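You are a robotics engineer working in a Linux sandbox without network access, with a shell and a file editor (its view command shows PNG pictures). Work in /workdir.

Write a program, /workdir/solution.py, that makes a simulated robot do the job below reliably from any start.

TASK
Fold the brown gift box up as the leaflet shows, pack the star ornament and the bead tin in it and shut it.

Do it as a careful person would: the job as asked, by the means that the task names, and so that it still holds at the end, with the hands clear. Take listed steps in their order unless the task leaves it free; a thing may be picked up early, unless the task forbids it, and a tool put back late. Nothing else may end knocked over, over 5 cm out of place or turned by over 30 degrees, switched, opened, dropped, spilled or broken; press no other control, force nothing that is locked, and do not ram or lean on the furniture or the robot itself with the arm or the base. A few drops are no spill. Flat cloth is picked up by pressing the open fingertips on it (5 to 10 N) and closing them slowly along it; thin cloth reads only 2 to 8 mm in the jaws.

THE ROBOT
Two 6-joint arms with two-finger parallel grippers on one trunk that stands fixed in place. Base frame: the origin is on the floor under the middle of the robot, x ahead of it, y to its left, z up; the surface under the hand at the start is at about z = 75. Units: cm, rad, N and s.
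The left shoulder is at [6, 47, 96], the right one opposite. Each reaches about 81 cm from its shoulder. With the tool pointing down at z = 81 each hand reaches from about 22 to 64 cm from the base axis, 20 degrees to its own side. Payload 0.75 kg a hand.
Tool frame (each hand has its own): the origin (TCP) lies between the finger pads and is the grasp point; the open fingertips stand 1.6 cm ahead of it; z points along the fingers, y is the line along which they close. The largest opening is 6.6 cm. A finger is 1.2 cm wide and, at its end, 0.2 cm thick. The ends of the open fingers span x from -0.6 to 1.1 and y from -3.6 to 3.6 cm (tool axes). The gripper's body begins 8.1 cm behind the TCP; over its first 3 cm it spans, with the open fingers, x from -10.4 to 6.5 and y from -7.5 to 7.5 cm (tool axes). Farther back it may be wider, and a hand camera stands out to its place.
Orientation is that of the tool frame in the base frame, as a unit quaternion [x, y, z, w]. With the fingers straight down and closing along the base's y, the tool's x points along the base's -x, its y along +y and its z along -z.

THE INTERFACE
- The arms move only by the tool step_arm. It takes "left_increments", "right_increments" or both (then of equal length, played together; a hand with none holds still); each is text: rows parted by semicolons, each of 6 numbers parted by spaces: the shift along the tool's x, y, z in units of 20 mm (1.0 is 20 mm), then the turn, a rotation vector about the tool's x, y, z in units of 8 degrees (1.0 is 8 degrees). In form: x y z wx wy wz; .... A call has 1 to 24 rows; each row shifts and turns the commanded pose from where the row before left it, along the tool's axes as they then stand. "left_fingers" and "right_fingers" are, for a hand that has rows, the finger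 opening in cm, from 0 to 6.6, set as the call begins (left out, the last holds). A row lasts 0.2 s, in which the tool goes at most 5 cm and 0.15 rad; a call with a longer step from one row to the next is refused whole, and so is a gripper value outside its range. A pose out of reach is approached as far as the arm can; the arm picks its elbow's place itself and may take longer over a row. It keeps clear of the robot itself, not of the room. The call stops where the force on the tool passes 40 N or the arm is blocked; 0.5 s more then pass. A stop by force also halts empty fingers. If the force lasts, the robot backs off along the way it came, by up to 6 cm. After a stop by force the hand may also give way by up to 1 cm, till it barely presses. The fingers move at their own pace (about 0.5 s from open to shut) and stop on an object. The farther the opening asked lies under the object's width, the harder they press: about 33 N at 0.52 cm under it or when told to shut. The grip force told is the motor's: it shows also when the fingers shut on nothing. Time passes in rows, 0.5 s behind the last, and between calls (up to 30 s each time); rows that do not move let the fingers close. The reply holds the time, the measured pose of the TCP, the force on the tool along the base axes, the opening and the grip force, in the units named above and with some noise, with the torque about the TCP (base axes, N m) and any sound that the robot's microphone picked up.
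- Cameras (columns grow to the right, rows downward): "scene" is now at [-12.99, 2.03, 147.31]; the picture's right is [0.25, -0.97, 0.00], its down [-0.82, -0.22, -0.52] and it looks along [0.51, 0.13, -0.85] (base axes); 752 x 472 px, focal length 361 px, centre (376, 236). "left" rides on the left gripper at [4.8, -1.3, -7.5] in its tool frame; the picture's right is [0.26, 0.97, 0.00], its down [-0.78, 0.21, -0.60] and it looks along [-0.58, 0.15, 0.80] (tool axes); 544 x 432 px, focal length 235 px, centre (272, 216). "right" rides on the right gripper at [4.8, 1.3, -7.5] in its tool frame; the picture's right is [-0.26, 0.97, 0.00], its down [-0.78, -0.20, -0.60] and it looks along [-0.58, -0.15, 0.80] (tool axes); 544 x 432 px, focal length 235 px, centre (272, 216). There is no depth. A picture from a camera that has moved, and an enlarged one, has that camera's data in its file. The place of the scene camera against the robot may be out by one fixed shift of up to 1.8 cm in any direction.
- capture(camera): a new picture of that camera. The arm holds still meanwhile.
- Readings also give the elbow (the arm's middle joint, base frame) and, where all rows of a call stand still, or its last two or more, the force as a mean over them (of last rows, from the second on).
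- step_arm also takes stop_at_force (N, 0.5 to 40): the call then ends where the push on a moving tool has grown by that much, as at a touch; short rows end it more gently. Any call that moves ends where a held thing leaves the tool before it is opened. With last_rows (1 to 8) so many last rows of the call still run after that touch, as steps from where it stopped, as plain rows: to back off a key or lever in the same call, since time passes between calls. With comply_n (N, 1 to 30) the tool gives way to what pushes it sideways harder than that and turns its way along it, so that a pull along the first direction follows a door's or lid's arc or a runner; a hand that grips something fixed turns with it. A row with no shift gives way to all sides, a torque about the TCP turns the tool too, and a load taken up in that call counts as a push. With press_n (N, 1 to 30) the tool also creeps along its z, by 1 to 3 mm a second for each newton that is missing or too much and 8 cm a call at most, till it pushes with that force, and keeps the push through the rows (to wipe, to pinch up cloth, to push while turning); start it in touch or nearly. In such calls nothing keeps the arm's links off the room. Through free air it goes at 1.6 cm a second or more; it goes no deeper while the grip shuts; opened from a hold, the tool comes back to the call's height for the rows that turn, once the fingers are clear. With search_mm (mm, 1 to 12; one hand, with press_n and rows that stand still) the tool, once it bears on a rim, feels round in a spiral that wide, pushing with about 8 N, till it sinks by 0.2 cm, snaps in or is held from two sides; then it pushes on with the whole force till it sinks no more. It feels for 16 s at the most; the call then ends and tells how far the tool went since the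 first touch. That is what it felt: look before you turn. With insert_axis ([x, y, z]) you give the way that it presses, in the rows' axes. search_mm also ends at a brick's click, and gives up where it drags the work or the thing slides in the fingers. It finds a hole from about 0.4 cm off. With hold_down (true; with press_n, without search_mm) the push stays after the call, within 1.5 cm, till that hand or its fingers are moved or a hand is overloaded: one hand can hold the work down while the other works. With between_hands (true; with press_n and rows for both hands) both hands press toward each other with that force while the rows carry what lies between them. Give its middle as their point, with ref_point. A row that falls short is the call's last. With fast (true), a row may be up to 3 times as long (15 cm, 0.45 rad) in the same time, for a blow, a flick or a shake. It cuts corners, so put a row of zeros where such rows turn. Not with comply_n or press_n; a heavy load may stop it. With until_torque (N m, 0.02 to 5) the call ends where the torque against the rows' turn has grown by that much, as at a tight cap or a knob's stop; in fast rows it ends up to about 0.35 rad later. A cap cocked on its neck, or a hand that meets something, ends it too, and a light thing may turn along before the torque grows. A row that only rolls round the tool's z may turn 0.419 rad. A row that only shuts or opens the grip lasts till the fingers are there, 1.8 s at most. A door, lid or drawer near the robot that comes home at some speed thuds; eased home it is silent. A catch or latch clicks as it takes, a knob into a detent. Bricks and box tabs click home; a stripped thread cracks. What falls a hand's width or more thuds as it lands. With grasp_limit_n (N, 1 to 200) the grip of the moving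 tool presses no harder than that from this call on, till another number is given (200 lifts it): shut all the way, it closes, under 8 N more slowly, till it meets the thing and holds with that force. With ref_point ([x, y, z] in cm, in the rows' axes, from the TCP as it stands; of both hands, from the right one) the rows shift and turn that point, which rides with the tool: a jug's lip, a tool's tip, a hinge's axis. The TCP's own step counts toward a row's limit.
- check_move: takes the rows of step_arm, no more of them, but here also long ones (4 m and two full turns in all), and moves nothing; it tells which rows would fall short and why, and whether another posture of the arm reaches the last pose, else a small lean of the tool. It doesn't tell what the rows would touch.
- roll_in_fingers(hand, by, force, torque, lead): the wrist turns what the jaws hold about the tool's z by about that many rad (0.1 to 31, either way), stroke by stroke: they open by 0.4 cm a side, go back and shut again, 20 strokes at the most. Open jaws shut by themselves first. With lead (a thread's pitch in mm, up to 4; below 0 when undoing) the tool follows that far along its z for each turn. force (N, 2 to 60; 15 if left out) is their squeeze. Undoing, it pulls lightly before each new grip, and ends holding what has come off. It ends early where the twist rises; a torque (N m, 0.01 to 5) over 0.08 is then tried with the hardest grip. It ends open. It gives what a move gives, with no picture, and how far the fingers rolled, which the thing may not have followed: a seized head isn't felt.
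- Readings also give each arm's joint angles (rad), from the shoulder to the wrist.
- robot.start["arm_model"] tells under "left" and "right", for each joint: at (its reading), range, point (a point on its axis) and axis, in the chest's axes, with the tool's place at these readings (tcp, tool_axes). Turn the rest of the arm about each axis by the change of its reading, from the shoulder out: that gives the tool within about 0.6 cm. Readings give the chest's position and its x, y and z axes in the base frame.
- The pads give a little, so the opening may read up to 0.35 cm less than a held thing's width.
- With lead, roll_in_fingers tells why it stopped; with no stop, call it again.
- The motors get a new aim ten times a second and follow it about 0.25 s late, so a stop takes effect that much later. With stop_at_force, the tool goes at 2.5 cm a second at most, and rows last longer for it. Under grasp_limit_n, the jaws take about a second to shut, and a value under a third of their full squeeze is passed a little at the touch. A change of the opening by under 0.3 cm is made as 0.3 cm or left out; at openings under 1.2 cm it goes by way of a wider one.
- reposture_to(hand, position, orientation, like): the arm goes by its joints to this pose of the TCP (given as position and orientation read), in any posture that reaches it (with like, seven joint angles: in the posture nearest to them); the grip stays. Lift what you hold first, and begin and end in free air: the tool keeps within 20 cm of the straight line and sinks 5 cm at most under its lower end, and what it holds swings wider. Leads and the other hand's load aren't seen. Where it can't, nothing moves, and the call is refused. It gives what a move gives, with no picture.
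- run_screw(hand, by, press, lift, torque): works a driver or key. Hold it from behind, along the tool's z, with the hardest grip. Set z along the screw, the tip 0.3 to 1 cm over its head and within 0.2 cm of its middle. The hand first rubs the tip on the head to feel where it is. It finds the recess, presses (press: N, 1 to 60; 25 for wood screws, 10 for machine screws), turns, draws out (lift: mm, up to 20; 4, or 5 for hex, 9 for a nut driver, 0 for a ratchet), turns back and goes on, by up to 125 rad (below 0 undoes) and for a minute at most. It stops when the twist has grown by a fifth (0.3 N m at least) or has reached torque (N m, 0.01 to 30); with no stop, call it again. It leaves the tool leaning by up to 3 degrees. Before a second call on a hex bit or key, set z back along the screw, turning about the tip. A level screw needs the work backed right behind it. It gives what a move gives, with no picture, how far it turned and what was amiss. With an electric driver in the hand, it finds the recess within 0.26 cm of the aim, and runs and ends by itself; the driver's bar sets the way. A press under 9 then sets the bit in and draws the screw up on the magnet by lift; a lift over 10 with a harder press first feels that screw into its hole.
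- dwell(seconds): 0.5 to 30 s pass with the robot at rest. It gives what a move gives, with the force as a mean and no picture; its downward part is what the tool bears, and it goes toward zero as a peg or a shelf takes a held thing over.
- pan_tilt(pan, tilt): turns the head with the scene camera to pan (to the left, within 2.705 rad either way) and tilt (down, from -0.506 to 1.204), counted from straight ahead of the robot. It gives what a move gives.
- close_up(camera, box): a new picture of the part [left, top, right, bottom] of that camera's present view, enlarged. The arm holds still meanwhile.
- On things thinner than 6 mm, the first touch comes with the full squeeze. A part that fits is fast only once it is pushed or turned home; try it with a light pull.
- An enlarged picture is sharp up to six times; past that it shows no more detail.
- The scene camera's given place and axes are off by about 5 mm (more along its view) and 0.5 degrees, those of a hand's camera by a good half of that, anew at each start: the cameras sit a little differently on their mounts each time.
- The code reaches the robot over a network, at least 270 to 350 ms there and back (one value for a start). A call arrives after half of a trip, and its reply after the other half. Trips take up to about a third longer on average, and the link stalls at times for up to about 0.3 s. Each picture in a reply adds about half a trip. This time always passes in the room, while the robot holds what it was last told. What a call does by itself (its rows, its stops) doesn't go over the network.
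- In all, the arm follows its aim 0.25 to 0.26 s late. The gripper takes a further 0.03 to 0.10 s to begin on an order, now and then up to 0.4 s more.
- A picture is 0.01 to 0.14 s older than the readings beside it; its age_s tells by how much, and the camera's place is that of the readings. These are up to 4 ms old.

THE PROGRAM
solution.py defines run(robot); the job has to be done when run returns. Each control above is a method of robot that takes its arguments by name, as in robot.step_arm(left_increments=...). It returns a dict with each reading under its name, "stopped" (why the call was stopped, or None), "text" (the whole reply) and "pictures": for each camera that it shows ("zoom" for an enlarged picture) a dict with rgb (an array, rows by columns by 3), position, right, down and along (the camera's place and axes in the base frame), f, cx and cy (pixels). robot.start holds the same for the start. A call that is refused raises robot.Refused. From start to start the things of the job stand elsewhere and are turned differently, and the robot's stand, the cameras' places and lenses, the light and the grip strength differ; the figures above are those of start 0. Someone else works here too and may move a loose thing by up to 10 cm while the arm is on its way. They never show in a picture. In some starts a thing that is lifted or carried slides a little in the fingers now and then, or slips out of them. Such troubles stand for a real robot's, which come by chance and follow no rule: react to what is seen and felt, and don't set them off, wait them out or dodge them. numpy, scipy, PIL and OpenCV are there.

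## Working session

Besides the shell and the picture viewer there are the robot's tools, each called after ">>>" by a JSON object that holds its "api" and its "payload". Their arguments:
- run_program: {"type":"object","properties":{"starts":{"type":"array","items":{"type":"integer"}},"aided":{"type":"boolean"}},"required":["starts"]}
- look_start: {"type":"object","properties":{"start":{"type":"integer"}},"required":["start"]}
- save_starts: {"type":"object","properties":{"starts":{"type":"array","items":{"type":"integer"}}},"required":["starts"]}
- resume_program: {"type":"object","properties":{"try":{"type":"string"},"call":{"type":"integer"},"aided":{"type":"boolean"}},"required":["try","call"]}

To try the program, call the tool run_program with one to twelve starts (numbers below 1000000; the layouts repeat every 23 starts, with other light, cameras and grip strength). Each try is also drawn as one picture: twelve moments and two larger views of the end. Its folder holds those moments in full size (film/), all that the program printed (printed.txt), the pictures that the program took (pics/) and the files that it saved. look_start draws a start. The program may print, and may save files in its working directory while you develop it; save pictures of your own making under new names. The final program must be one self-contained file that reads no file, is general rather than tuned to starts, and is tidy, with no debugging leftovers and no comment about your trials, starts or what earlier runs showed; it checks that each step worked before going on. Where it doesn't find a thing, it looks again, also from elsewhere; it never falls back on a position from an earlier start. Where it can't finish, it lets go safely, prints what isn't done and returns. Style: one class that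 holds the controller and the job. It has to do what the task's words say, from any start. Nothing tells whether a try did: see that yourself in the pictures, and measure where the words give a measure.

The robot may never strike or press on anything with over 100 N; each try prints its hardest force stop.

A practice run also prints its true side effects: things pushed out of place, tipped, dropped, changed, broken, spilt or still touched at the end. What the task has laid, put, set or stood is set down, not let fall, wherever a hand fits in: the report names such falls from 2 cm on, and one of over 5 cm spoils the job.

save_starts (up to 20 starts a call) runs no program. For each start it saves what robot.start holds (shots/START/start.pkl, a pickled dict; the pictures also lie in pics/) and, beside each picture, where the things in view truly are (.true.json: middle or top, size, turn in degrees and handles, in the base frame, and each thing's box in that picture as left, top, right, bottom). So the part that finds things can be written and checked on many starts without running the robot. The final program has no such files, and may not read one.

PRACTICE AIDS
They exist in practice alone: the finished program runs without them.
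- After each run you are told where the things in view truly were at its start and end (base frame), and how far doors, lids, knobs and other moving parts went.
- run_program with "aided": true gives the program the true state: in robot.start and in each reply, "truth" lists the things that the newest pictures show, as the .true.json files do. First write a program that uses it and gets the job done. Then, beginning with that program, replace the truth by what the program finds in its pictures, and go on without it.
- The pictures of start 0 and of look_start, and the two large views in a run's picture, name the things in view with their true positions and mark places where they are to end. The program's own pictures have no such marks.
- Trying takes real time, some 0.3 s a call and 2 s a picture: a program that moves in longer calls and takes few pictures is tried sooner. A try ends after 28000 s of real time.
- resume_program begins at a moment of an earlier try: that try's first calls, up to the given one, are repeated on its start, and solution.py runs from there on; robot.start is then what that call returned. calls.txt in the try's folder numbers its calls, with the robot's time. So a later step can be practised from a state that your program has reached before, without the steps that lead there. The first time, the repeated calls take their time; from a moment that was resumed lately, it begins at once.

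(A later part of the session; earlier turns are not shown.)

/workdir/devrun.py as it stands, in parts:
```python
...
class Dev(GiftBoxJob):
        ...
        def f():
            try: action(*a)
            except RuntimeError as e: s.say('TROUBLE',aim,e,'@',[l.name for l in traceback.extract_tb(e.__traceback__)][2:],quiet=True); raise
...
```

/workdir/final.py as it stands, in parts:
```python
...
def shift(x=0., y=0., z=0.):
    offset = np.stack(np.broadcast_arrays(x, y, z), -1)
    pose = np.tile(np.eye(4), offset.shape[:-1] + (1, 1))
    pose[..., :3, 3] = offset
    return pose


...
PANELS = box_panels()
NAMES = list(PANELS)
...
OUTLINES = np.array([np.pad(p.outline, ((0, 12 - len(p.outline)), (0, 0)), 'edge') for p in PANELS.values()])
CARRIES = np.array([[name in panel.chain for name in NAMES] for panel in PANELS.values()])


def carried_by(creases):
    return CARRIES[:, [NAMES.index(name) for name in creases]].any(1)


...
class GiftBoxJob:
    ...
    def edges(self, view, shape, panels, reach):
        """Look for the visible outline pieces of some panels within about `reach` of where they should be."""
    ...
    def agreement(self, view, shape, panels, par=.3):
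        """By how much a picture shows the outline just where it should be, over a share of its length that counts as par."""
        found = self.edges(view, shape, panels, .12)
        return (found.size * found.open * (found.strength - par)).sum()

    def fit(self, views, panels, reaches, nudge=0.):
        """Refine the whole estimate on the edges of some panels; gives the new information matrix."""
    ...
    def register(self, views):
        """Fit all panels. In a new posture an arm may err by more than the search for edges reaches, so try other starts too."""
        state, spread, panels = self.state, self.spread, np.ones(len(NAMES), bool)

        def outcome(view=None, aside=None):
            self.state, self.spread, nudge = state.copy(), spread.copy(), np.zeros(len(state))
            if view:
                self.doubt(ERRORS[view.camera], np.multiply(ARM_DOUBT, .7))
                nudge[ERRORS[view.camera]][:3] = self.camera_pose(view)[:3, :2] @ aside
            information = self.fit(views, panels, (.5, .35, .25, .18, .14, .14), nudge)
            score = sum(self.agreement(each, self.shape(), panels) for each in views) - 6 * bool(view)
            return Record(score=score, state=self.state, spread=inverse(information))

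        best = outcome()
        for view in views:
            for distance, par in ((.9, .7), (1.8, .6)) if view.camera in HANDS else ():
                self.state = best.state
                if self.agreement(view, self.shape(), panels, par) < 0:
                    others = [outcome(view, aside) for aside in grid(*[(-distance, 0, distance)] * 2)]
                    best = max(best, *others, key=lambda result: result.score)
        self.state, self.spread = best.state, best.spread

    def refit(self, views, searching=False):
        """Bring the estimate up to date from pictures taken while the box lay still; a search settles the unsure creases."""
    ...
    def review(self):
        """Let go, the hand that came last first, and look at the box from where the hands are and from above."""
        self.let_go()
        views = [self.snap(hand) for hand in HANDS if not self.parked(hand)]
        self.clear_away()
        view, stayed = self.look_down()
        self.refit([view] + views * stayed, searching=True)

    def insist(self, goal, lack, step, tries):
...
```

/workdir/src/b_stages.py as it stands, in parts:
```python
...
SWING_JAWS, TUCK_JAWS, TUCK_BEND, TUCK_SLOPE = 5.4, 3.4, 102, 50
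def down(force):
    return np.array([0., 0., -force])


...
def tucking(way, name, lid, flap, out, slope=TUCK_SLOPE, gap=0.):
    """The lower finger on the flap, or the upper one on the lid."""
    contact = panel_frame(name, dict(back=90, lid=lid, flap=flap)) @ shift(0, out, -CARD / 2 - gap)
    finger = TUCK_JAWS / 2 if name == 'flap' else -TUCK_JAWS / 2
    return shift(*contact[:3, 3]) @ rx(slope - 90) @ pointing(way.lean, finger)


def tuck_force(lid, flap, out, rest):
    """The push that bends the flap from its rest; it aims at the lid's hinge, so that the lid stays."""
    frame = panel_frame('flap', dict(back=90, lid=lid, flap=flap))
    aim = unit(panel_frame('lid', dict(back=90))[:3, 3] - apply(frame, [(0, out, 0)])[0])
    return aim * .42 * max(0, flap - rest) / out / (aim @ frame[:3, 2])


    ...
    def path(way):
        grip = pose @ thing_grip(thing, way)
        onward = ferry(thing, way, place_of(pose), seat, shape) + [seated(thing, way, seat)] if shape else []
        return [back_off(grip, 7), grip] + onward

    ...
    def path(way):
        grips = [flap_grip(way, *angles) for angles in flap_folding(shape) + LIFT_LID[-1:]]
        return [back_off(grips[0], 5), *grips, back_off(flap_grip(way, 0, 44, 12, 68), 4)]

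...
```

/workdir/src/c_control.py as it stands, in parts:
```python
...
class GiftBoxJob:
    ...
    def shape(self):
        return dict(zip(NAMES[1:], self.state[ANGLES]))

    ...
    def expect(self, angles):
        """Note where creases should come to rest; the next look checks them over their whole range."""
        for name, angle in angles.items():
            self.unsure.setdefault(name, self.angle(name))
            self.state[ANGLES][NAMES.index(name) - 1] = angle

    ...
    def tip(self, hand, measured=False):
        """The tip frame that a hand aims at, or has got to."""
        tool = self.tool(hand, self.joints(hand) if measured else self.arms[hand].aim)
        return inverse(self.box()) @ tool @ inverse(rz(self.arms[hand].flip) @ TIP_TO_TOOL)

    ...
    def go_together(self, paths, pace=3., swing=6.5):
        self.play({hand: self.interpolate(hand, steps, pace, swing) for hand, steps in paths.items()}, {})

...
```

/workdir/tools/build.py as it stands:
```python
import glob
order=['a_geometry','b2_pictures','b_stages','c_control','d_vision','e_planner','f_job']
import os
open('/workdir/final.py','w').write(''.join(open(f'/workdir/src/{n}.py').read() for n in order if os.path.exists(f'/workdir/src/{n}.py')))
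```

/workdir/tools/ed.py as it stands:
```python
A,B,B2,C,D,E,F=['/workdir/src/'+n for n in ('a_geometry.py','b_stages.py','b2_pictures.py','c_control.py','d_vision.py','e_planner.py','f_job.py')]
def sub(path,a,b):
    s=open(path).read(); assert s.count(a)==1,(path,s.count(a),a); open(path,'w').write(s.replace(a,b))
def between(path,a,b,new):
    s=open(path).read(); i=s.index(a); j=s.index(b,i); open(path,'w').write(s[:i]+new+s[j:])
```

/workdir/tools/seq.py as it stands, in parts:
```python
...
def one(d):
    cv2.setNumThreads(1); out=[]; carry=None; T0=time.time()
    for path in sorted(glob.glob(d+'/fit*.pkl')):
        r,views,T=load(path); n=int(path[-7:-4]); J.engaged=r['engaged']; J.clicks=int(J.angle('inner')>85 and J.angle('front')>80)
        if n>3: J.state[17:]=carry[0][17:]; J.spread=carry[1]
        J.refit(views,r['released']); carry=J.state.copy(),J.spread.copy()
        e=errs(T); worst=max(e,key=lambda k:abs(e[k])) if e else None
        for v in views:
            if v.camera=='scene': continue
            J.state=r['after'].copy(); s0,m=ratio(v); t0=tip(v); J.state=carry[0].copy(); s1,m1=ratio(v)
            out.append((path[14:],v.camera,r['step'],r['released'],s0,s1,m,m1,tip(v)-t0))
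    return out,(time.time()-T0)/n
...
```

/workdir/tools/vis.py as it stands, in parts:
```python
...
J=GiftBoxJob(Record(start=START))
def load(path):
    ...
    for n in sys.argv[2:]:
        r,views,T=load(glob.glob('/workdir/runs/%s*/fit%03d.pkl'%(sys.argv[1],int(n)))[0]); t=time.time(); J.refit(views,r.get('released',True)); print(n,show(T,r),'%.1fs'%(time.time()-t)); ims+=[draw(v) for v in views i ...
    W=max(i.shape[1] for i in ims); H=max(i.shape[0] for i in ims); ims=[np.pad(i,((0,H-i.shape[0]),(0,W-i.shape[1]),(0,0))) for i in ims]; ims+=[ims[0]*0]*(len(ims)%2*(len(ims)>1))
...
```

```bash
cd /workdir; for r in 082_start109 082_start113 082_start94; do echo == $r; awk '/BEGIN shut/{f=1} f&&/fit .* l/{n++} f&&n>=2{print} /fit .* s/&&n>=2{exit}' runs/$r/log.txt | cut -c1-190 | head -19; done
```

```text
== 082_start109
[634 1403s] fit 70 ls 1s true [38.1 -2.6  2. ] perr [-0.6  0.   0.2]  | lid=67(+0) Rb=90(-5)
[636 1407s]   move r op 5.41/1 r49.2 tip [-0.33 -6.98  4.59] miss [-0.2 -0.3 -0.5] F [ 1 -1  3] l op 3.39/0 r-39.9 tip [ 0.04  7.12 11.47] miss [ 0.   0.  -0.1] F [ 0 -1  1]
[637 1408s]   move r op 5.42/1 r48.9 tip [-0.3  -7.    4.32] miss [-0.3 -0.4 -0.8] F [-3 -1  4] l op 3.39/0 r-40.0 tip [ 0.02  6.59 10.78] miss [ 0.   0.1 -0.1] F [-3  3  2]
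[638 1410s]   move r op 5.39/0 r48.9 tip [-0.26 -6.89  4.29] miss [-0.3 -0.3 -0.8] F [ 2 -1  1] l op 3.42/1 r-39.8 tip [-0.05  5.26 10.17] miss [-0.   0.1 -0.1] F [-3  6  2]
[639 1411s]   move r op 5.44/2 r48.7 tip [-0.22 -6.95  4.28] miss [-0.2 -0.3 -0.8] F [ 0 -6  1] l op 3.47/2 r-39.6 tip [0.23 4.8  9.67] miss [ 0.2  0.4 -0.3] F [-3 11  4]
[640 1412s]   move r op 5.41/1 r48.6 tip [-0.19 -7.16  4.24] miss [-0.2 -0.5 -0.9] F [-1 -6  2] l op 3.46/2 r-39.5 tip [0.22 4.92 8.78] miss [ 0.2  0.4 -0.5] F [0 6 4]
[641 1414s]   move r op 5.42/1 r48.3 tip [-0.14 -7.2   4.2 ] miss [-0.1 -0.6 -0.9] F [-2 -7  1] l op 3.47/2 r-39.6 tip [0.22 5.05 7.83] miss [ 0.2  0.4 -0.3] F [0 9 5]
[642 1415s]   move r op 5.44/2 r48.3 tip [-0.14 -7.22  4.21] miss [-0.1 -0.6 -0.9] F [-1 -6  0] l op 3.44/1 r-40.1 tip [0.26 4.97 7.39] miss [0.3 0.2 0.2] F [-1  7  7]
[643 1416s]   move r op 5.47/2 r48.4 tip [-0.13 -7.18  4.23] miss [-0.1 -0.5 -0.9] F [-1 -6 -1] l op 3.42/0 r-40.3 tip [0.18 4.81 6.8 ] miss [0.2 0.  0.3] F [-2  8  8]
[644 1419s]   move r op 5.38/0 r48.3 tip [-0.1  -7.21  4.16] miss [-0.1 -0.6 -1. ] F [ 2  0 -1] l op 3.39/0 r-14.1 tip [-0.18  6.64  6.21] miss [-0.2  0.4 -0.8] F [-3  5  1]
[645 1423s]   move r op 5.39/0 r48.3 tip [-0.17 -7.23  4.12] miss [-0.2 -0.6 -1. ] F [ 2 -1  0] l op 3.36/0 r0.4 tip [-0.15  6.48  5.57] miss [-0.1  0.2  0.2] F [-3  3 17]
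[647 1429s]   move r op 5.38/0 r62.9 tip [ -0.2  -20.1   10.19] miss [-0.2 -0.1 -0.2] F [ 4  0 -2]
[653 1442s] fit 71 slr 10s true [38.3 -3.   2. ] perr [-0.6  0.   0.2]  | back=50(+1) lid=54(-1) flap=25(+2)
== 082_start113
[637 1399s] fit 70 ls 1s true [36.3  3.1  9. ] perr [ 0.  -0.2  0. ]  | lid=63(-1) Rb=90(-4) Lb=90(-3)
[639 1402s]   move r op 5.42/0 r49.3 tip [-0.29 -6.6   4.78] miss [-0.2  0.1 -0.4] F [-1  0  2] l op 3.40/0 r-39.9 tip [ 0.08  6.55 12.98] miss [ 0.1 -0.  -0.1] F [ 3 -3 -1]
[640 1404s]   move r op 5.42/0 r49.3 tip [-0.27 -6.6   4.78] miss [-0.2  0.1 -0.4] F [-1  0  2] l op 3.40/0 r-40.0 tip [-0.18  6.61 13.12] miss [-0.2  0.   0. ] F [ 2 -3 -2]
[641 1404s]   move r op 5.42/1 r49.3 tip [-0.27 -6.6   4.78] miss [-0.2  0.1 -0.4] F [-1  0  1] l op 3.40/0 r-39.8 tip [-0.05  6.56 13.04] miss [-0.1 -0.  -0.1] F [-1  3  1]
[642 1406s]   move r op 5.44/1 r49.3 tip [-0.27 -6.57  4.54] miss [-0.3  0.1 -0.6] F [-3 -1  4] l op 3.40/0 r-40.1 tip [-0.06  6.12 12.3 ] miss [-0.1  0.1  0. ] F [-2  4  1]
[643 1407s]   move r op 5.40/0 r49.2 tip [-0.24 -6.59  4.51] miss [-0.2  0.  -0.6] F [ 0 -3  2] l op 3.44/1 r-40.0 tip [-0.24  5.08 11.61] miss [-0.2  0.  -0.1] F [-2  7  2]
[644 1408s]   move r op 5.44/2 r49.1 tip [-0.08 -6.76  4.48] miss [-0.1 -0.1 -0.6] F [-1 -7  2] l op 3.46/3 r-39.7 tip [ 0.    4.6  11.11] miss [ 0.   0.2 -0.2] F [-2 13  4]
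[645 1410s]   move r op 5.44/1 r49.0 tip [ 0.15 -7.13  4.46] miss [ 0.1 -0.5 -0.7] F [ 0 -4  2] l op 3.42/1 r-39.8 tip [0.16 4.75 9.08] miss [ 0.2  0.1 -0.2] F [1 2 2]
[646 1412s]   move r op 5.44/2 r49.1 tip [ 0.06 -6.97  4.48] miss [ 0.1 -0.3 -0.6] F [ 1 -4 -1] l op 3.42/1 r-39.9 tip [-0.14  4.5   8.16] miss [-0.1 -0.2  0. ] F [0 2 2]
[647 1413s]   move r op 5.44/1 r49.1 tip [-0.09 -6.85  4.49] miss [-0.1 -0.2 -0.6] F [ 1 -4  0] l op 3.42/1 r-40.2 tip [-0.17  4.71  7.25] miss [-0.2 -0.2  0. ] F [1 2 3]
[648 1414s]   move r op 5.44/1 r49.1 tip [-0.11 -6.76  4.47] miss [-0.1 -0.1 -0.6] F [ 2 -4 -1] l op 3.42/1 r-40.1 tip [-0.29  4.81  6.63] miss [-0.3 -0.3  0.1] F [0 2 2]
[649 1417s]   move r op 5.40/0 r49.1 tip [-0.18 -6.75  4.47] miss [-0.2 -0.1 -0.6] F [-1  0  1] l op 3.42/0 r-14.7 tip [-0.07  6.42  6.67] miss [-0.1  0.2 -0.3] F [-3  4  1]
[650 1421s]   move r op 5.40/0 r49.1 tip [-0.18 -6.74  4.47] miss [-0.2 -0.1 -0.6] F [-1  0  0] l op 3.44/1 r0.2 tip [0.01 6.46 5.18] miss [ 0.   0.2 -0.2] F [ 2 -2 12]
[652 1428s]   move r op 5.40/0 r66.0 tip [ -0.04 -20.43  10.05] miss [-0.  -0.1  0.1] F [ 3  0 -2]
[658 1439s] fit 71 slr 11s true [36.4  3.1  9. ] perr [ 0.2 -0.4 -0.1]  | front=89(-4) back=88(+4) lid=93(-7) flap=86(-3) Rb=90(-4) Lb=89(-3)
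== 082_start94
[665 1514s] fit 73 ls 1s true [38.4 -5.2  9. ] perr [-0.4 -0.1  0. ]  | lid=67(-0) Lb=90(-3)
[667 1519s]   move r op 5.39/1 r49.4 tip [-0.16 -6.66  4.6 ] miss [-0.1 -0.  -0.5] F [-1  0  1] l op 3.41/0 r-40.4 tip [ 0.04  6.84 11.72] miss [ 0.  -0.2  0.1] F [-1  2  1]
[668 1520s]   move r op 5.39/0 r49.4 tip [-0.16 -6.66  4.61] miss [-0.1 -0.  -0.5] F [0 0 1] l op 3.41/0 r-40.0 tip [-0.07  7.17 11.53] miss [-0.1  0.1 -0.1] F [ 2 -4 -2]
[669 1521s]   move r op 5.39/0 r49.1 tip [-0.14 -6.69  4.58] miss [-0.1 -0.1 -0.5] F [-3  0  2] l op 3.41/0 r-40.0 tip [-0.07  6.41 10.82] miss [-0.1  0.  -0. ] F [-3  3  1]
[670 1523s]   move r op 5.39/0 r49.2 tip [-0.11 -6.65  4.62] miss [-0.1 -0.  -0.5] F [-1 -2  1] l op 3.41/0 r-39.9 tip [-0.15  5.36 10.41] miss [-0.2 -0.1  0.1] F [-2  6  2]
[671 1524s]   move r op 5.41/1 r49.4 tip [-0.03 -6.49  4.72] miss [-0.   0.1 -0.4] F [-1 -5  2] l op 3.43/1 r-40.0 tip [-0.13  4.62 10.11] miss [-0.1 -0.1  0. ] F [-2  7  1]
[672 1526s]   move r op 5.41/1 r49.5 tip [-0.   -6.46  4.74] miss [-0.   0.2 -0.4] F [ 0 -2  0] l op 3.41/1 r-40.0 tip [-0.47  4.91  9.  ] miss [-0.5 -0.2 -0.3] F [0 1 2]
[673 1527s]   move r op 5.39/0 r49.5 tip [ 0.   -6.45  4.74] miss [ 0.   0.2 -0.4] F [ 2 -3  1] l op 3.43/1 r-40.0 tip [-0.48  5.05  8.07] miss [-0.5 -0.3 -0. ] F [1 2 3]
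[674 1528s]   move r op 5.39/0 r49.5 tip [ 0.   -6.44  4.73] miss [ 0.   0.2 -0.4] F [ 0 -2  0] l op 3.43/2 r-40.0 tip [-0.52  5.19  7.3 ] miss [-0.5 -0.4  0.1] F [1 1 4]
[675 1530s]   move r op 5.39/1 r49.4 tip [ 0.02 -6.45  4.71] miss [ 0.   0.2 -0.4] F [ 0 -1  1] l op 3.41/1 r-40.5 tip [-0.46  5.08  6.78] miss [-0.5 -0.5  0.3] F [-1  2  2]
[676 1532s]   move r op 5.39/0 r49.4 tip [-0.11 -6.5   4.65] miss [-0.1  0.1 -0.5] F [-1  0  1] l op 3.41/0 r-14.7 tip [-0.12  6.34  6.52] miss [-0.1  0.1 -0.5] F [-2  4  1]
[677 1537s]   move r op 5.39/0 r49.4 tip [-0.11 -6.53  4.61] miss [-0.1  0.1 -0.5] F [-1  0  1] l op 3.41/0 r0.5 tip [-0.05  6.32  5.29] miss [-0.   0.1 -0.1] F [ 0  3 11]
[679 1543s]   move r op 5.39/0 r64.5 tip [  0.05 -20.18   9.76] miss [ 0.1  0.  -0.3] F [-1  0 -2]
[685 1557s] fit 74 slr 15s true [38.5 -5.2  9. ] perr [-0.4 -0.1  0.1]  | back=88(+0) lid=93(-3) flap=87(+4)
```

```bash
cd /workdir; python - <<'E'
import sys; sys.path.insert(0,'/workdir/tools')
from ed import *
between(F,'        inward = 0\n',"            if high < .25 + lead / 4:",'''        squeeze = 0
        for lead in (.45, .85, 1.25):
            for step in path:
                aim, force = tucking(way, 'flap', *step), tuck_force(*step, flap) + down(2 * (step[0] > lid))
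                for _ in range(3 if step[1] == TUCK_BEND else 1):
                    self.go_together({way.hand: [(shift(y=-squeeze) @ aim, force)],
                                      pusher.hand: [(shift(y=squeeze / 3) @ push[0], push[1] - (0, .8 * force[1], 0))]}, pace=.5)
                    ahead, high = (self.tip(way.hand, True) - aim)[1:3, 3]
                    short = lead + ahead - (self.tip(pusher.hand, True) - push[0])[1, 3]
                    squeeze = np.clip(squeeze + .6 * short, 0, lead + .8)
                    if short < .25:
                        break
''')
E
python tools/build.py; grep -n "def tuck_flap" -A34 src/f_job.py | tail -24
```

```text
453-        path = [(lid, angle, 2.3) for angle in np.linspace(flap, TUCK_BEND, 3)]
454-        path += [(angle, TUCK_BEND, (TUCK_JAWS * sin(angle + TUCK_SLOPE) - .19) / sin(TUCK_BEND))
455-                 for angle in (62, 68, 73, 77, 80) if angle > lid]
456-        squeeze = 0
457-        for lead in (.45, .85, 1.25):
458-            for step in path:
459-                aim, force = tucking(way, 'flap', *step), tuck_force(*step, flap) + down(2 * (step[0] > lid))
460-                for _ in range(3 if step[1] == TUCK_BEND else 1):
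461-                    self.go_together({way.hand: [(shift(y=-squeeze) @ aim, force)],
462-                                      pusher.hand: [(shift(y=squeeze / 3) @ push[0], push[1] - (0, .8 * force[1], 0))]}, pace=.5)
463-                    ahead, high = (self.tip(way.hand, True) - aim)[1:3, 3]
464-                    short = lead + ahead - (self.tip(pusher.hand, True) - push[0])[1, 3]
465-                    squeeze = np.clip(squeeze + .6 * short, 0, lead + .8)
466-                    if short < .25:
467-                        break
468-            if high < .25 + lead / 4:
469-                break
470-            path = path[-4:-3] + path[-4:]
471-        else:
472-            raise RuntimeError('the flap has caught on the front wall')
473-        self.go_together({way.hand: [(tucking(way, 'lid', 80, 0, 12.94, 60), down(2)), (tucking(way, 'lid', 81, 0, 12.94, 75), down(3))],
474-                          pusher.hand: [push]}, swing=3)
475-        self.press_lid(way)
476-
```

```bash
cd /workdir; cat > /tmp/h.py <<'E'
import sys; sys.path.insert(0,'/workdir/tools')
from vis import *
ALL=np.ones(len(NAMES),bool)
for d in sorted(glob.glob('/workdir/runs/08[012]_*')+glob.glob('/workdir/runs/079_*')):
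    P=sorted(glob.glob(d+'/fit*.pkl'))
    if not P: continue
    out=[]
    for p in P[-12:]:
        r,views,T=load(p); J.state=r['after']
        if not r['released'] or r['engaged']: continue
        v=views[0]; f=J.edges(v,J.shape(),ALL,.12); out.append('%.2f'%((f.size*f.open*f.strength).sum()/max(1,(f.size*f.open).sum())))
    print(d[14:],out)
E
python /tmp/h.py
```

```text
079_start69 ['0.91', '0.89', '0.88', '0.90', '0.86']
079_start70 ['0.86', '0.86', '0.86', '0.86', '0.85']
079_start72 ['0.87', '0.87', '0.84', '0.85', '0.83']
079_start75 ['0.82', '0.88', '0.90', '0.90', '0.83']
079_start76 ['0.81', '0.89', '0.91', '0.90', '0.83']
079_start79 ['0.81', '0.78', '0.80', '0.82', '0.75']
079_start82 ['0.87', '0.88', '0.88', '0.85', '0.80']
079_start83 ['0.92', '0.91', '0.89', '0.90', '0.86']
079_start84 ['0.90', '0.90', '0.92', '0.91', '0.88']
079_start85 ['0.84', '0.86', '0.73', '0.74']
080_start85 ['0.79', '0.81', '0.81', '0.26']
081_start85 ['0.80', '0.81', '0.83', '0.79']
082_start100 ['0.90', '0.89', '0.86', '0.37', '0.38']
082_start103 ['0.85', '0.85', '0.87', '0.88', '0.82']
082_start104 ['0.80', '0.87', '0.85', '0.85', '0.85']
082_start109 ['0.85', '0.87', '0.85', '0.85', '0.86', '0.86']
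082_start111 ['0.22', '0.23', '0.26', '0.30', '0.31', '0.30', '0.32', '0.32', '0.32', '0.33']
082_start112 ['0.87', '0.84', '0.88', '0.87', '0.81']
082_start113 ['0.88', '0.90', '0.89', '0.89', '0.80']
082_start114 ['0.87', '0.85', '0.84', '0.84']
082_start94 ['0.89', '0.90', '0.88', '0.88', '0.81']
082_start95 ['0.81', '0.84', '0.85', '0.87', '0.81']
082_start96 ['0.91', '0.88', '0.87', '0.91', '0.85']
082_start97 ['0.89', '0.91', '0.91', '0.82', '0.32']
```

```bash
cd /workdir; cat > /tmp/h.py <<'E'
import sys; sys.path.insert(0,'/workdir/tools')
from vis import *
ALL=np.ones(len(NAMES),bool)
for d in sorted(glob.glob('/workdir/runs/082_*')+glob.glob('/workdir/runs/079_*')+glob.glob('/workdir/runs/077_*')):
    P=sorted(glob.glob(d+'/fit*.pkl')); out=[]
    for p in P[3:]:
        r=pickle.load(open(p,'rb'))
        if not r['released'] or r['engaged']: continue
        r,views,T=load(p); J.state=r['after']
        v=views[0]; f=J.edges(v,J.shape(),ALL,.12); out.append((round((f.size*f.open*f.strength).sum()/max(1,(f.size*f.open).sum()),2),int(p[-7:-4]),r['step']))
    print(d[14:],[(float(a),b,c) for a,b,c in sorted(out)[:2]])
E
python /tmp/h.py
```

```text
077_start47 [(0.69, 15, 'pinch left side'), (0.72, 13, 'pinch left side')]
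077_start49 [(0.78, 83, 'shut'), (0.79, 9, 'pinch left side')]
077_start52 [(0.72, 21, 'bend right side'), (0.72, 27, 'bend right side')]
077_start55 [(0.82, 5, 'pinch right side'), (0.83, 13, 'pinch left side')]
077_start57 [(0.62, 13, 'pinch left side'), (0.75, 15, 'pinch left side')]
077_start59 [(0.82, 5, 'pinch right side'), (0.82, 64, 'wing right wing')]
077_start61 [(0.77, 13, 'pinch left side'), (0.78, 34, 'curl')]
077_start64 [(0.79, 11, 'bend right side'), (0.81, 9, 'pinch right side')]
079_start69 [(0.82, 15, 'pinch left side'), (0.83, 5, 'pinch right side')]
079_start70 [(0.76, 27, 'ear right front ear'), (0.77, 9, 'pinch right side')]
079_start72 [(0.79, 11, 'pinch left side'), (0.79, 48, 'roll')]
079_start75 [(0.69, 49, 'back'), (0.79, 7, 'pinch right side')]
079_start76 [(0.81, 23, 'pinch right side'), (0.81, 25, 'pinch right side')]
079_start79 [(0.75, 35, 'ear left front ear'), (0.75, 72, 'shut')]
079_start82 [(0.77, 45, 'push'), (0.8, 11, 'pinch right side')]
079_start83 [(0.79, 36, 'curl'), (0.81, 11, 'pinch left side')]
079_start84 [(0.82, 9, 'pinch right side'), (0.82, 11, 'bend right side')]
079_start85 [(0.73, 41, 'ear left front ear'), (0.73, 92, 'shut')]
082_start100 [(0.37, 68, 'flap'), (0.38, 69, 'seat star ornament')]
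082_start103 [(0.76, 57, 'ear again left back ear'), (0.77, 54, 'ear again right back ear')]
082_start104 [(0.79, 9, 'pinch right side'), (0.8, 11, 'bend right side')]
082_start109 [(0.8, 11, 'bend right side'), (0.8, 17, 'pinch left side')]
082_start111 [(0.22, 61, 'flap'), (0.22, 63, 'flap')]
082_start112 [(0.8, 13, 'pinch left side'), (0.81, 69, 'shut')]
082_start113 [(0.79, 17, 'pinch left side'), (0.8, 71, 'shut')]
082_start114 [(0.83, 16, 'pinch right side'), (0.83, 20, 'pinch left side')]
082_start94 [(0.78, 17, 'pinch left side'), (0.8, 11, 'pinch right side')]
082_start95 [(0.73, 11, 'pinch right side'), (0.75, 13, 'pinch left side')]
082_start96 [(0.79, 29, 'ear left back ear'), (0.82, 17, 'pinch left side')]
082_start97 [(0.32, 62, 'flap'), (0.82, 59, 'wing left wing')]
```

```bash
cd /workdir; python - <<'E'
import sys; sys.path.insert(0,'/workdir/tools')
from ed import *
sub(F,'''        self.refit([view] + views * stayed, searching=True)
''','''        for views in ([view] + views * stayed, [view]):
            self.refit(views, searching=True)
            if self.agreement(view, self.shape(), EVERY_PANEL, .48) > 0:
                return
            self.expect(self.shape())
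        raise RuntimeError('the box does not look as it should')
''')
sub(A,"def carried_by(creases):","def carried_by(creases):")
sub(A,"CARRIES = np.array([[name in panel.chain for name in NAMES] for panel in PANELS.values()])\n","CARRIES = np.array([[name in panel.chain for name in NAMES] for panel in PANELS.values()])\nEVERY_PANEL = np.ones(len(NAMES), bool)\n")
sub(D,"state, spread, panels = self.state, self.spread, np.ones(len(NAMES), bool)","state, spread = self.state, self.spread")
sub(D,"information = self.fit(views, panels, (.5,","information = self.fit(views, EVERY_PANEL, (.5,")
sub(D,"self.agreement(each, self.shape(), panels)","self.agreement(each, self.shape(), EVERY_PANEL)")
sub(D,"self.agreement(view, self.shape(), panels, par)","self.agreement(view, self.shape(), EVERY_PANEL, par)")
E
python tools/build.py; python tools/vis.py 082_start114 31; cat solution.py
```

```text
31 [ 1.1 -1.1 -1.3]  0.5s
import sys; sys.path.insert(0,'/workdir')
from devrun import launch
def run(robot):
    launch(robot,REPAIR=False)
```

>>> {"api": "run_program", "payload": {"starts": [97,100,109,111,114,101,110,115,116,129,130,131], "aided": true}}

```text
start 97: the program ran to its end; ended at 1459 s after 637 calls; force stops 0; side effects: none; picture: runs/083_start97/film.png
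truly, at the start (base frame, cm): brown gift box middle [45.4, -0.1, 75.1], turned 172.0 degrees; star ornament middle [35.3, 29.1, 76.4], turned -75.0 degrees; brown gift box inside top [45.4, -0.2, 75.3], turned 172.0 degrees; bead tin middle [44.5, 30.0, 76.4], turned -85.0 degrees; brown gift box right side middle [35.3, 1.4, 75.1], turned to -0.0 degrees (shut 90.0, open 0.0); brown gift box right back ear middle [33.7, -9.1, 75.1], turned to 0.0 degrees (shut 90.0, open 0.0); brown gift box back wall middle [43.8, -10.7, 75.1], turned to -0.0 degrees (shut 90.0, open 0.0); folded yellow t-shirt middle [40.0, 46.5, 78.1], turned -89.0 degrees; brown gift box right front ear middle [36.9, 12.1, 75.1], turned to -0.0 degrees (shut 90.0, open 0.0); brown gift box right lid wing middle [33.2, -19.8, 75.1], turned to 0.0 degrees (shut 90.0, open 0.0); ornament board middle [40.0, 29.6, 75.3], turned -85.0 degrees; brown gift box front wall middle [47.0, 10.5, 75.1], turned to -0.0 degrees (shut 90.0, open 0.0); folded red t-shirt middle [41.0, 46.9, 76.0], turned -91.0 degrees; brown gift box lid middle [42.3, -20.8, 75.1], turned to 0.0 degrees (shut 90.0, open 0.0); brown gift box wall top middle [47.4, 13.4, 75.1], turned to -0.0 degrees (shut 90.0, open 0.0); brown gift box left side middle [55.5, -1.6, 75.1], turned to -0.0 degrees (shut 90.0, open 0.0)
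truly, at the end (base frame, cm): brown gift box middle [39.4, 6.5, 75.1], turned -171.0 degrees; brown gift box inside top [39.4, 6.3, 75.3], turned -171.0 degrees; folded yellow t-shirt middle [40.0, 46.5, 78.1], turned -89.0 degrees; paint dabber middle [39.0, -34.5, 78.9], turned 90.0 degrees; folded red t-shirt middle [41.0, 46.9, 76.0], turned -91.0 degrees; ornament board middle [40.0, 29.6, 75.3], turned -85.0 degrees; orange beaker middle [49.0, -36.0, 77.3], turned 90.0 degrees; brown gift box wall top middle [38.2, 14.2, 80.3], turned to 90.4 degrees (shut 90.0, open 0.0); brown gift box front wall middle [38.1, 14.6, 77.7], turned to 89.4 degrees (shut 90.0, open 0.0); brown gift box inner wall middle [38.2, 13.9, 77.7], turned to 88.8 degrees (shut 90.0, open 0.0); brown gift box lid flap middle [38.3, 13.4, 77.5], turned to 85.1 degrees (shut 90.0, open 0.0)
truly, parts that move: brown gift box right side turns from 90 (shut) to 0 (open) degrees: -0 at the start, -0 to 139.8 on the way, 89.7 at the end; brown gift box right back ear turns from 90 (shut) to 0 (open) degrees: 0 at the start, -7.5 to 146.6 on the way, 89.5 at the end; brown gift box back wall turns from 90 (shut) to 0 (open) degrees: -0 at the start, -1.1 to 90.5 on the way, 87.6 at the end; brown gift box right front ear turns from 90 (shut) to 0 (open) degrees: -0 at the start, -7.2 to 147.5 on the way, 89.6 at the end; brown gift box right lid wing turns from 90 (shut) to 0 (open) degrees: 0 at the start, 0 to 151.5 on the way, 88.2 at the end; brown gift box front wall turns from 90 (shut) to 0 (open) degrees: -0 at the start, -2.1 to 90.6 on the way, 89.4 at the end; brown gift box lid turns from 90 (shut) to 0 (open) degrees: 0 at the start, -0.8 to 94.6 on the way, 94.6 at the end;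 brown gift box wall top turns from 90 (shut) to 0 (open) degrees: -0 at the start, -0 to 94 on the way, 90.4 at the end
The box is folded, packed and shut.
[637 1458s] END real 1276

start 100: the program ran to its end; ended at 1878 s after 853 calls; force stops 0; side effects: none; picture: runs/083_start100/film.png
truly, at the start (base frame, cm): brown gift box middle [48.7, -3.2, 75.1], turned 179.0 degrees; star ornament middle [36.1, 23.2, 76.4], turned -79.0 degrees; brown gift box inside top [48.7, -3.3, 75.3], turned 179.0 degrees; bead tin middle [45.3, 23.5, 76.4], turned -89.0 degrees; brown gift box right back ear middle [38.2, -13.6, 75.1], turned to 0.0 degrees (shut 90.0, open 0.0); brown gift box right side middle [38.5, -3.0, 75.1], turned to -0.0 degrees (shut 90.0, open 0.0); brown gift box back wall middle [48.4, -13.9, 75.1], turned to -0.0 degrees (shut 90.0, open 0.0); brown gift box right lid wing middle [39.0, -24.2, 75.1], turned to 0.0 degrees (shut 90.0, open 0.0); brown gift box right front ear middle [38.7, 7.8, 75.1], turned to -0.0 degrees (shut 90.0, open 0.0); brown gift box lid middle [48.2, -24.1, 75.1], turned to 0.0 degrees (shut 90.0, open 0.0); brown gift box front wall middle [48.9, 7.6, 75.1], turned to -0.0 degrees (shut 90.0, open 0.0); brown gift box wall top middle [49.0, 10.4, 75.1], turned to -0.0 degrees (shut 90.0, open 0.0); brown gift box left back ear middle [58.6, -14.1, 75.1], turned to 0.0 degrees (shut 90.0, open 0.0); brown gift box left side middle [58.9, -3.4, 75.1], turned to -0.0 degrees (shut 90.0, open 0.0); ornament board middle [40.9, 23.3, 75.3], turned -89.0 degrees; folded yellow t-shirt middle [40.0, 41.5, 78.1], turned -89.0 degrees
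truly, at the end (base frame, cm): brown gift box middle [38.0, 2.8, 75.1], turned -164.0 degrees; brown gift box inside top [38.1, 2.7, 75.3], turned -164.0 degrees; folded yellow t-shirt middle [40.0, 41.5, 78.1], turned -89.0 degrees; paint dabber middle [39.0, -39.5, 78.9], turned 90.0 degrees; folded red t-shirt middle [41.0, 41.9, 76.0], turned -91.0 degrees; orange beaker middle [49.0, -41.0, 77.3], turned 90.0 degrees; ornament board middle [40.9, 23.3, 75.3], turned -89.0 degrees; brown gift box wall top middle [35.9, 10.4, 80.2], turned to 91.1 degrees (shut 90.0, open 0.0); brown gift box front wall middle [35.8, 10.7, 77.7], turned to 89.4 degrees (shut 90.0, open 0.0); brown gift box right front ear middle [31.4, 9.1, 77.7], turned to 89.6 degrees (shut 90.0, open 0.0); brown gift box inner wall middle [36.0, 10.0, 77.7], turned to 88.1 degrees (shut 90.0, open 0.0); brown gift box lid flap middle [36.1, 9.6, 77.9], turned to 86.3 degrees (shut 90.0, open 0.0)
truly, parts that move: brown gift box right back ear turns from 90 (shut) to 0 (open) degrees: 0 at the start, -5.8 to 147.4 on the way, 89.5 at the end; brown gift box right side turns from 90 (shut) to 0 (open) degrees: -0 at the start, -0 to 138.7 on the way, 90.7 at the end; brown gift box back wall turns from 90 (shut) to 0 (open) degrees: -0 at the start, -1.3 to 90.5 on the way, 87.6 at the end; brown gift box right lid wing turns from 90 (shut) to 0 (open) degrees: 0 at the start, 0 to 152.3 on the way, 88.8 at the end; brown gift box right front ear turns from 90 (shut) to 0 (open) degrees: -0 at the start, -5.7 to 144.1 on the way, 89.6 at the end; brown gift box lid turns from 90 (shut) to 0 (open) degrees: 0 at the start, -0.8 to 93.4 on the way, 93.4 at the end; brown gift box front wall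 turns from 90 (shut) to 0 (open) degrees: -0 at the start, -1.2 to 90.9 on the way, 89.4 at the end; brown gift box wall top turns from 90 (shut) to 0 (open) degrees: -0 at the start, -2.5 to 94 on the way, 91.1 at the end
Trying to fold the front up and roll it in: the tabs have not clicked.
Trying to fold the front up and roll it in: the left jaws hold 4.8 cm.
The box is folded, packed and shut.
[853 1877s] END real 1558

start 109: the program ran to its end; ended at 1501 s after 686 calls; force stops 0; side effects: none; picture: runs/083_start109/film.png
truly, at the start (base frame, cm): brown gift box middle [42.8, -9.6, 75.1], turned -151.0 degrees; star ornament middle [44.9, 20.0, 76.4], turned -81.0 degrees; brown gift box inside top [42.9, -9.7, 75.3], turned -151.0 degrees; bead tin middle [54.2, 19.9, 76.4], turned -91.0 degrees; folded yellow t-shirt middle [40.0, 36.5, 78.1], turned -89.0 degrees; ornament board middle [49.7, 20.0, 75.3], turned -91.0 degrees; folded red t-shirt middle [41.0, 36.9, 76.0], turned -91.0 degrees; brown gift box right front ear middle [28.7, -5.0, 75.1], turned to -0.0 degrees (shut 90.0, open 0.0); brown gift box right side middle [33.9, -14.5, 75.1], turned to -0.0 degrees (shut 90.0, open 0.0); brown gift box inner wall middle [35.0, 4.9, 75.1], turned to 0.0 degrees (shut 90.0, open 0.0); brown gift box front wall middle [37.7, -0.2, 75.1], turned to -0.0 degrees (shut 90.0, open 0.0); brown gift box wall top middle [36.3, 2.4, 75.1], turned to -0.0 degrees (shut 90.0, open 0.0); brown gift box left front ear middle [46.6, 4.7, 75.1], turned to -0.0 degrees (shut 90.0, open 0.0); brown gift box right back ear middle [39.0, -23.8, 75.1], turned to 0.0 degrees (shut 90.0, open 0.0); brown gift box back wall middle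 [48.0, -19.0, 75.1], turned to -0.0 degrees (shut 90.0, open 0.0); brown gift box left side middle [51.8, -4.7, 75.1], turned to -0.0 degrees (shut 90.0, open 0.0)
truly, at the end (base frame, cm): brown gift box middle [36.3, -1.9, 75.1], turned -172.0 degrees; brown gift box inside top [36.4, -2.1, 75.3], turned -172.0 degrees; paint dabber middle [39.0, -44.5, 78.9], turned 90.0 degrees; folded yellow t-shirt middle [40.0, 36.5, 78.1], turned -89.0 degrees; folded red t-shirt middle [41.0, 36.9, 76.0], turned -91.0 degrees; orange beaker middle [49.0, -46.0, 77.3], turned 90.0 degrees; ornament board middle [49.6, 20.0, 75.3], turned -91.0 degrees; brown gift box back wall middle [37.5, -10.1, 77.7], turned to 87.6 degrees (shut 90.0, open 0.0); brown gift box wall top middle [35.2, 5.9, 80.2], turned to 91.2 degrees (shut 90.0, open 0.0)
truly, parts that move: brown gift box right front ear turns from 90 (shut) to 0 (open) degrees: -0 at the start, -4.5 to 144.4 on the way, 89.6 at the end; brown gift box right side turns from 90 (shut) to 0 (open) degrees: -0 at the start, -0 to 137.9 on the way, 90.6 at the end; brown gift box inner wall turns from 90 (shut) to 0 (open) degrees: 0 at the start, 0 to 137.7 on the way, 88 at the end; brown gift box front wall turns from 90 (shut) to 0 (open) degrees: -0 at the start, -1.7 to 90.7 on the way, 89.4 at the end; brown gift box wall top turns from 90 (shut) to 0 (open) degrees: -0 at the start, -0.1 to 94.6 on the way, 91.2 at the end; brown gift box left front ear turns from 90 (shut) to 0 (open) degrees: -0 at the start, -2.8 to 148.1 on the way, 89.6 at the end; brown gift box right back ear turns from 90 (shut) to 0 (open) degrees: 0 at the start, -4.7 to 147.8 on the way, 89.5 at the end; brown gift box back wall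 turns from 90 (shut) to 0 (open) degrees: -0 at the start, -1.7 to 90.5 on the way, 87.6 at the end
The box is folded, packed and shut.
[686 1500s] END real 1338

start 111: the program ran to its end; ended at 142 s after 53 calls; force stops 0; side effects: gift box is still touched; gift box right side is still touched; picture: runs/083_start111/film.png
truly, at the start (base frame, cm): brown gift box middle [45.6, 3.5, 75.1], turned -168.0 degrees; star ornament middle [39.9, 29.6, 76.4], turned -85.0 degrees; brown gift box inside top [45.6, 3.3, 75.3], turned -168.0 degrees; bead tin middle [49.1, 28.8, 76.4], turned -95.0 degrees; brown gift box right side middle [35.6, 1.3, 75.1], turned to -0.0 degrees (shut 90.0, open 0.0); brown gift box right back ear middle [37.9, -9.1, 75.1], turned to 0.0 degrees (shut 90.0, open 0.0); brown gift box right front ear middle [33.3, 11.8, 75.1], turned to -0.0 degrees (shut 90.0, open 0.0); brown gift box back wall middle [47.9, -7.0, 75.1], turned to -0.0 degrees (shut 90.0, open 0.0); brown gift box front wall middle [43.3, 14.0, 75.1], turned to -0.0 degrees (shut 90.0, open 0.0); ornament board middle [44.6, 29.2, 75.3], turned -95.0 degrees; brown gift box inner wall middle [42.1, 19.6, 75.1], turned to 0.0 degrees (shut 90.0, open 0.0); brown gift box right lid wing middle [41.2, -19.2, 75.1], turned to 0.0 degrees (shut 90.0, open 0.0); brown gift box wall top middle [42.7, 16.8, 75.1], turned to -0.0 degrees (shut 90.0, open 0.0); folded yellow t-shirt middle [40.0, 46.5, 78.1], turned -89.0 degrees; brown gift box left side middle [55.6, 5.7, 75.1], turned to -0.0 degrees (shut 90.0, open 0.0); brown gift box lid middle [50.1, -17.0, 75.1], turned to 0.0 degrees (shut 90.0, open 0.0)
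truly, at the end (base frame, cm): brown gift box middle [31.4, 51.2, 106.8], turned -94.0 degrees; star ornament middle [39.9, 29.6, 76.4], turned -85.0 degrees; bead tin middle [49.1, 28.8, 76.4], turned -95.0 degrees; brown gift box right front ear middle [20.3, 42.8, 102.1], turned to 0.0 degrees (shut 90.0, open 0.0); brown gift box right side middle [31.0, 42.9, 101.1], turned to 23.8 degrees (shut 90.0, open 0.0); brown gift box front wall middle [20.8, 51.0, 107.8], turned to 0.5 degrees (shut 90.0, open 0.0); brown gift box wall top middle [17.9, 51.0, 108.1], turned to 0.1 degrees (shut 90.0, open 0.0); brown gift box inner wall middle [15.1, 51.0, 108.4], turned to 0.0 degrees (shut 90.0, open 0.0); brown gift box right back ear middle [41.6, 43.1, 100.1], turned to -0.0 degrees (shut 90.0, open 0.0); brown gift box back wall middle [42.1, 51.4, 105.7], turned to -3.1 degrees (shut 90.0, open 0.0); brown gift box left back ear middle [42.6, 59.1, 112.4], turned to 0.2 degrees (shut 90.0, open 0.0); brown gift box right lid wing middle [52.0, 45.2, 98.0], turned to 0.0 degrees (shut 90.0, open 0.0); brown gift box lid middle [52.2, 52.1, 104.0], turned to -2.5 degrees (shut 90.0, open 0.0); folded yellow t-shirt middle [40.0, 46.5, 78.1], turned -89.0 degrees; paint dabber middle [39.0, -34.5, 78.9], turned 90.0 degrees; folded red t-shirt middle [41.0, 46.9, 76.0], turned -91.0 degrees
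truly, parts that move: brown gift box right side turns from 90 (shut) to 0 (open) degrees: -0 at the start, -0 to 49.5 on the way, 23.8 at the end; brown gift box right back ear turns from 90 (shut) to 0 (open) degrees: 0 at the start, 0 to 0 on the way, -0 at the end; brown gift box right front ear turns from 90 (shut) to 0 (open) degrees: -0 at the start, -0 to -0 on the way, 0 at the end; brown gift box back wall turns from 90 (shut) to 0 (open) degrees: -0 at the start, -3.5 to -0 on the way, -3.1 at the end; brown gift box front wall turns from 90 (shut) to 0 (open) degrees: -0 at the start, -0 to 0.6 on the way, 0.5 at the end; brown gift box inner wall turns from 90 (shut) to 0 (open) degrees: 0 at the start, 0 to 0 on the way, 0 at the end; brown gift box right lid wing turns from 90 (shut) to 0 (open) degrees: 0 at the start, 0 to 0 on the way, 0 at the end; brown gift box wall top turns from 90 (shut) to 0 (open) degrees: -0 at the start, -0 to 0.1 on the way, 0.1 at the end
Stopped: the box is not to be seen.
Not done: fold the right side up; fold the left side up; fold the right back ear in; fold the left back ear in; loosen the inner wall; fold the right front ear in; fold the left front ear in; fold the front up and roll it in; fold the right back ear clear of the back; fold the left back ear clear of the back; fold the back up; fold the right wing in; fold the left wing in; fold the flap in; pack the star ornament; pack the bead tin; shut the lid
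[53 142s] END real 450

start 114: the program ran to its end; ended at 1633 s after 729 calls; force stops 0; side effects: none; picture: runs/083_start114/film.png
truly, at the start (base frame, cm): brown gift box middle [43.1, -4.7, 75.1], turned -145.0 degrees; star ornament middle [42.8, 23.8, 76.4], turned -95.0 degrees; brown gift box inside top [43.2, -4.8, 75.3], turned -145.0 degrees; bead tin middle [51.8, 21.5, 76.4], turned -105.0 degrees; brown gift box inner wall middle [33.6, 8.7, 75.1], turned to 0.0 degrees (shut 90.0, open 0.0); brown gift box wall top middle [35.2, 6.4, 75.1], turned to -0.0 degrees (shut 90.0, open 0.0); brown gift box front wall middle [36.9, 4.0, 75.1], turned to -0.0 degrees (shut 90.0, open 0.0); brown gift box right side middle [34.7, -10.6, 75.1], turned to -0.0 degrees (shut 90.0, open 0.0); brown gift box right front ear middle [28.5, -1.8, 75.1], turned to -0.0 degrees (shut 90.0, open 0.0); brown gift box left front ear middle [45.2, 10.0, 75.1], turned to -0.0 degrees (shut 90.0, open 0.0); ornament board middle [47.4, 22.7, 75.3], turned -105.0 degrees; brown gift box right back ear middle [40.9, -19.3, 75.1], turned to 0.0 degrees (shut 90.0, open 0.0); brown gift box left side middle [51.4, 1.2, 75.1], turned to -0.0 degrees (shut 90.0, open 0.0); folded yellow t-shirt middle [40.0, 41.5, 78.1], turned -89.0 degrees; brown gift box back wall middle [49.3, -13.5, 75.1], turned to -0.0 degrees (shut 90.0, open 0.0); folded red t-shirt middle [41.0, 41.9, 76.0], turned -91.0 degrees
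truly, at the end (base frame, cm): brown gift box middle [35.2, 3.2, 75.1], turned -178.0 degrees; brown gift box inside top [35.2, 3.0, 75.3], turned -178.0 degrees; paint dabber middle [39.0, -39.5, 78.9], turned 90.0 degrees; folded yellow t-shirt middle [40.0, 41.5, 78.1], turned -89.0 degrees; folded red t-shirt middle [41.0, 41.9, 76.0], turned -91.0 degrees; orange beaker middle [49.0, -41.0, 77.3], turned 90.0 degrees; brown gift box wall top middle [35.0, 11.0, 80.2], turned to 91.3 degrees (shut 90.0, open 0.0); ornament board middle [47.4, 22.7, 75.3], turned -105.0 degrees; brown gift box front wall middle [35.0, 11.4, 77.7], turned to 89.4 degrees (shut 90.0, open 0.0); brown gift box inner wall middle [35.0, 10.7, 77.7], turned to 87.9 degrees (shut 90.0, open 0.0); brown gift box lid flap middle [35.0, 10.2, 77.5], turned to 85.2 degrees (shut 90.0, open 0.0)
truly, parts that move: brown gift box inner wall turns from 90 (shut) to 0 (open) degrees: 0 at the start, 0 to 137.1 on the way, 87.9 at the end; brown gift box wall top turns from 90 (shut) to 0 (open) degrees: -0 at the start, -0.1 to 93.7 on the way, 91.3 at the end; brown gift box front wall turns from 90 (shut) to 0 (open) degrees: -0 at the start, -1 to 90.7 on the way, 89.4 at the end; brown gift box right side turns from 90 (shut) to 0 (open) degrees: -0 at the start, -0 to 137.1 on the way, 89.7 at the end; brown gift box right front ear turns from 90 (shut) to 0 (open) degrees: -0 at the start, -3.3 to 148 on the way, 89.6 at the end; brown gift box left front ear turns from 90 (shut) to 0 (open) degrees: -0 at the start, -3.1 to 147.9 on the way, 89.6 at the end; brown gift box right back ear turns from 90 (shut) to 0 (open) degrees: 0 at the start, -3.4 to 148.4 on the way, 89.5 at the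 end; brown gift box left side turns from 90 (shut) to 0 (open) degrees: -0 at the start, -0 to 136.9 on the way, 89.7 at the end
Trying to fold the right side up: the box has moved.
The box is folded, packed and shut.
[729 1632s] END real 1399

start 101: the program ran to its end; ended at 1468 s after 646 calls; force stops 0; side effects: none; picture: runs/083_start101/film.png
truly, at the start (base frame, cm): brown gift box middle [42.7, -0.6, 75.1], turned 159.0 degrees; star ornament middle [37.4, 25.1, 76.4], turned -83.0 degrees; brown gift box inside top [42.7, -0.7, 75.3], turned 159.0 degrees; bead tin middle [46.7, 24.7, 76.4], turned -93.0 degrees; brown gift box right side middle [33.2, 3.2, 75.1], turned to -0.0 degrees (shut 90.0, open 0.0); brown gift box right back ear middle [29.4, -6.8, 75.1], turned to 0.0 degrees (shut 90.0, open 0.0); brown gift box back wall middle [38.8, -10.6, 75.1], turned to -0.0 degrees (shut 90.0, open 0.0); folded yellow t-shirt middle [40.0, 41.5, 78.1], turned -89.0 degrees; brown gift box right front ear middle [37.2, 13.2, 75.1], turned to -0.0 degrees (shut 90.0, open 0.0); ornament board middle [42.2, 24.9, 75.3], turned -93.0 degrees; brown gift box front wall middle [46.7, 9.4, 75.1], turned to -0.0 degrees (shut 90.0, open 0.0); brown gift box right lid wing middle [26.5, -17.0, 75.1], turned to 0.0 degrees (shut 90.0, open 0.0); brown gift box left side middle [52.3, -4.3, 75.1], turned to -0.0 degrees (shut 90.0, open 0.0); brown gift box lid middle [35.1, -20.1, 75.1], turned to 0.0 degrees (shut 90.0, open 0.0); folded red t-shirt middle [41.0, 41.9, 76.0], turned -91.0 degrees; brown gift box left back ear middle [48.3, -14.2, 75.1], turned to 0.0 degrees (shut 90.0, open 0.0)
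truly, at the end (base frame, cm): brown gift box middle [37.1, 3.0, 75.1], turned -165.0 degrees; brown gift box inside top [37.1, 2.9, 75.3], turned -165.0 degrees; folded yellow t-shirt middle [40.0, 41.5, 78.1], turned -89.0 degrees; paint dabber middle [39.0, -39.5, 78.9], turned 90.0 degrees; folded red t-shirt middle [41.0, 41.9, 76.0], turned -91.0 degrees; orange beaker middle [49.0, -41.0, 77.3], turned 90.0 degrees; ornament board middle [42.2, 24.9, 75.3], turned -93.0 degrees; brown gift box wall top middle [35.0, 10.6, 80.2], turned to 91.2 degrees (shut 90.0, open 0.0); brown gift box front wall middle [34.9, 10.9, 77.7], turned to 89.4 degrees (shut 90.0, open 0.0); brown gift box right front ear middle [30.5, 9.4, 77.7], turned to 89.6 degrees (shut 90.0, open 0.0); brown gift box inner wall middle [35.1, 10.2, 77.7], turned to 88.0 degrees (shut 90.0, open 0.0); brown gift box lid flap middle [35.2, 9.8, 78.0], turned to 86.7 degrees (shut 90.0, open 0.0)
truly, parts that move: brown gift box right side turns from 90 (shut) to 0 (open) degrees: -0 at the start, -0 to 137.8 on the way, 90.6 at the end; brown gift box right back ear turns from 90 (shut) to 0 (open) degrees: 0 at the start, -4.5 to 147.5 on the way, 89.5 at the end; brown gift box back wall turns from 90 (shut) to 0 (open) degrees: -0 at the start, -1.5 to 90.5 on the way, 87.5 at the end; brown gift box right front ear turns from 90 (shut) to 0 (open) degrees: -0 at the start, -4.4 to 147.5 on the way, 89.6 at the end; brown gift box front wall turns from 90 (shut) to 0 (open) degrees: -0 at the start, -1.4 to 90.6 on the way, 89.4 at the end; brown gift box right lid wing turns from 90 (shut) to 0 (open) degrees: 0 at the start, 0 to 153.3 on the way, 89.9 at the end; brown gift box left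 side turns from 90 (shut) to 0 (open) degrees: -0 at the start, -0 to 136.7 on the way, 89.4 at the end; brown gift box lid turns from 90 (shut) to 0 (open) degrees: 0 at the start, -0.7 to 93 on the way, 93 at the end
The box is folded, packed and shut.
[646 1467s] END real 1293

start 110: the program ran to its end; ended at 1657 s after 740 calls; force stops 0; side effects: none; picture: runs/083_start110/film.png
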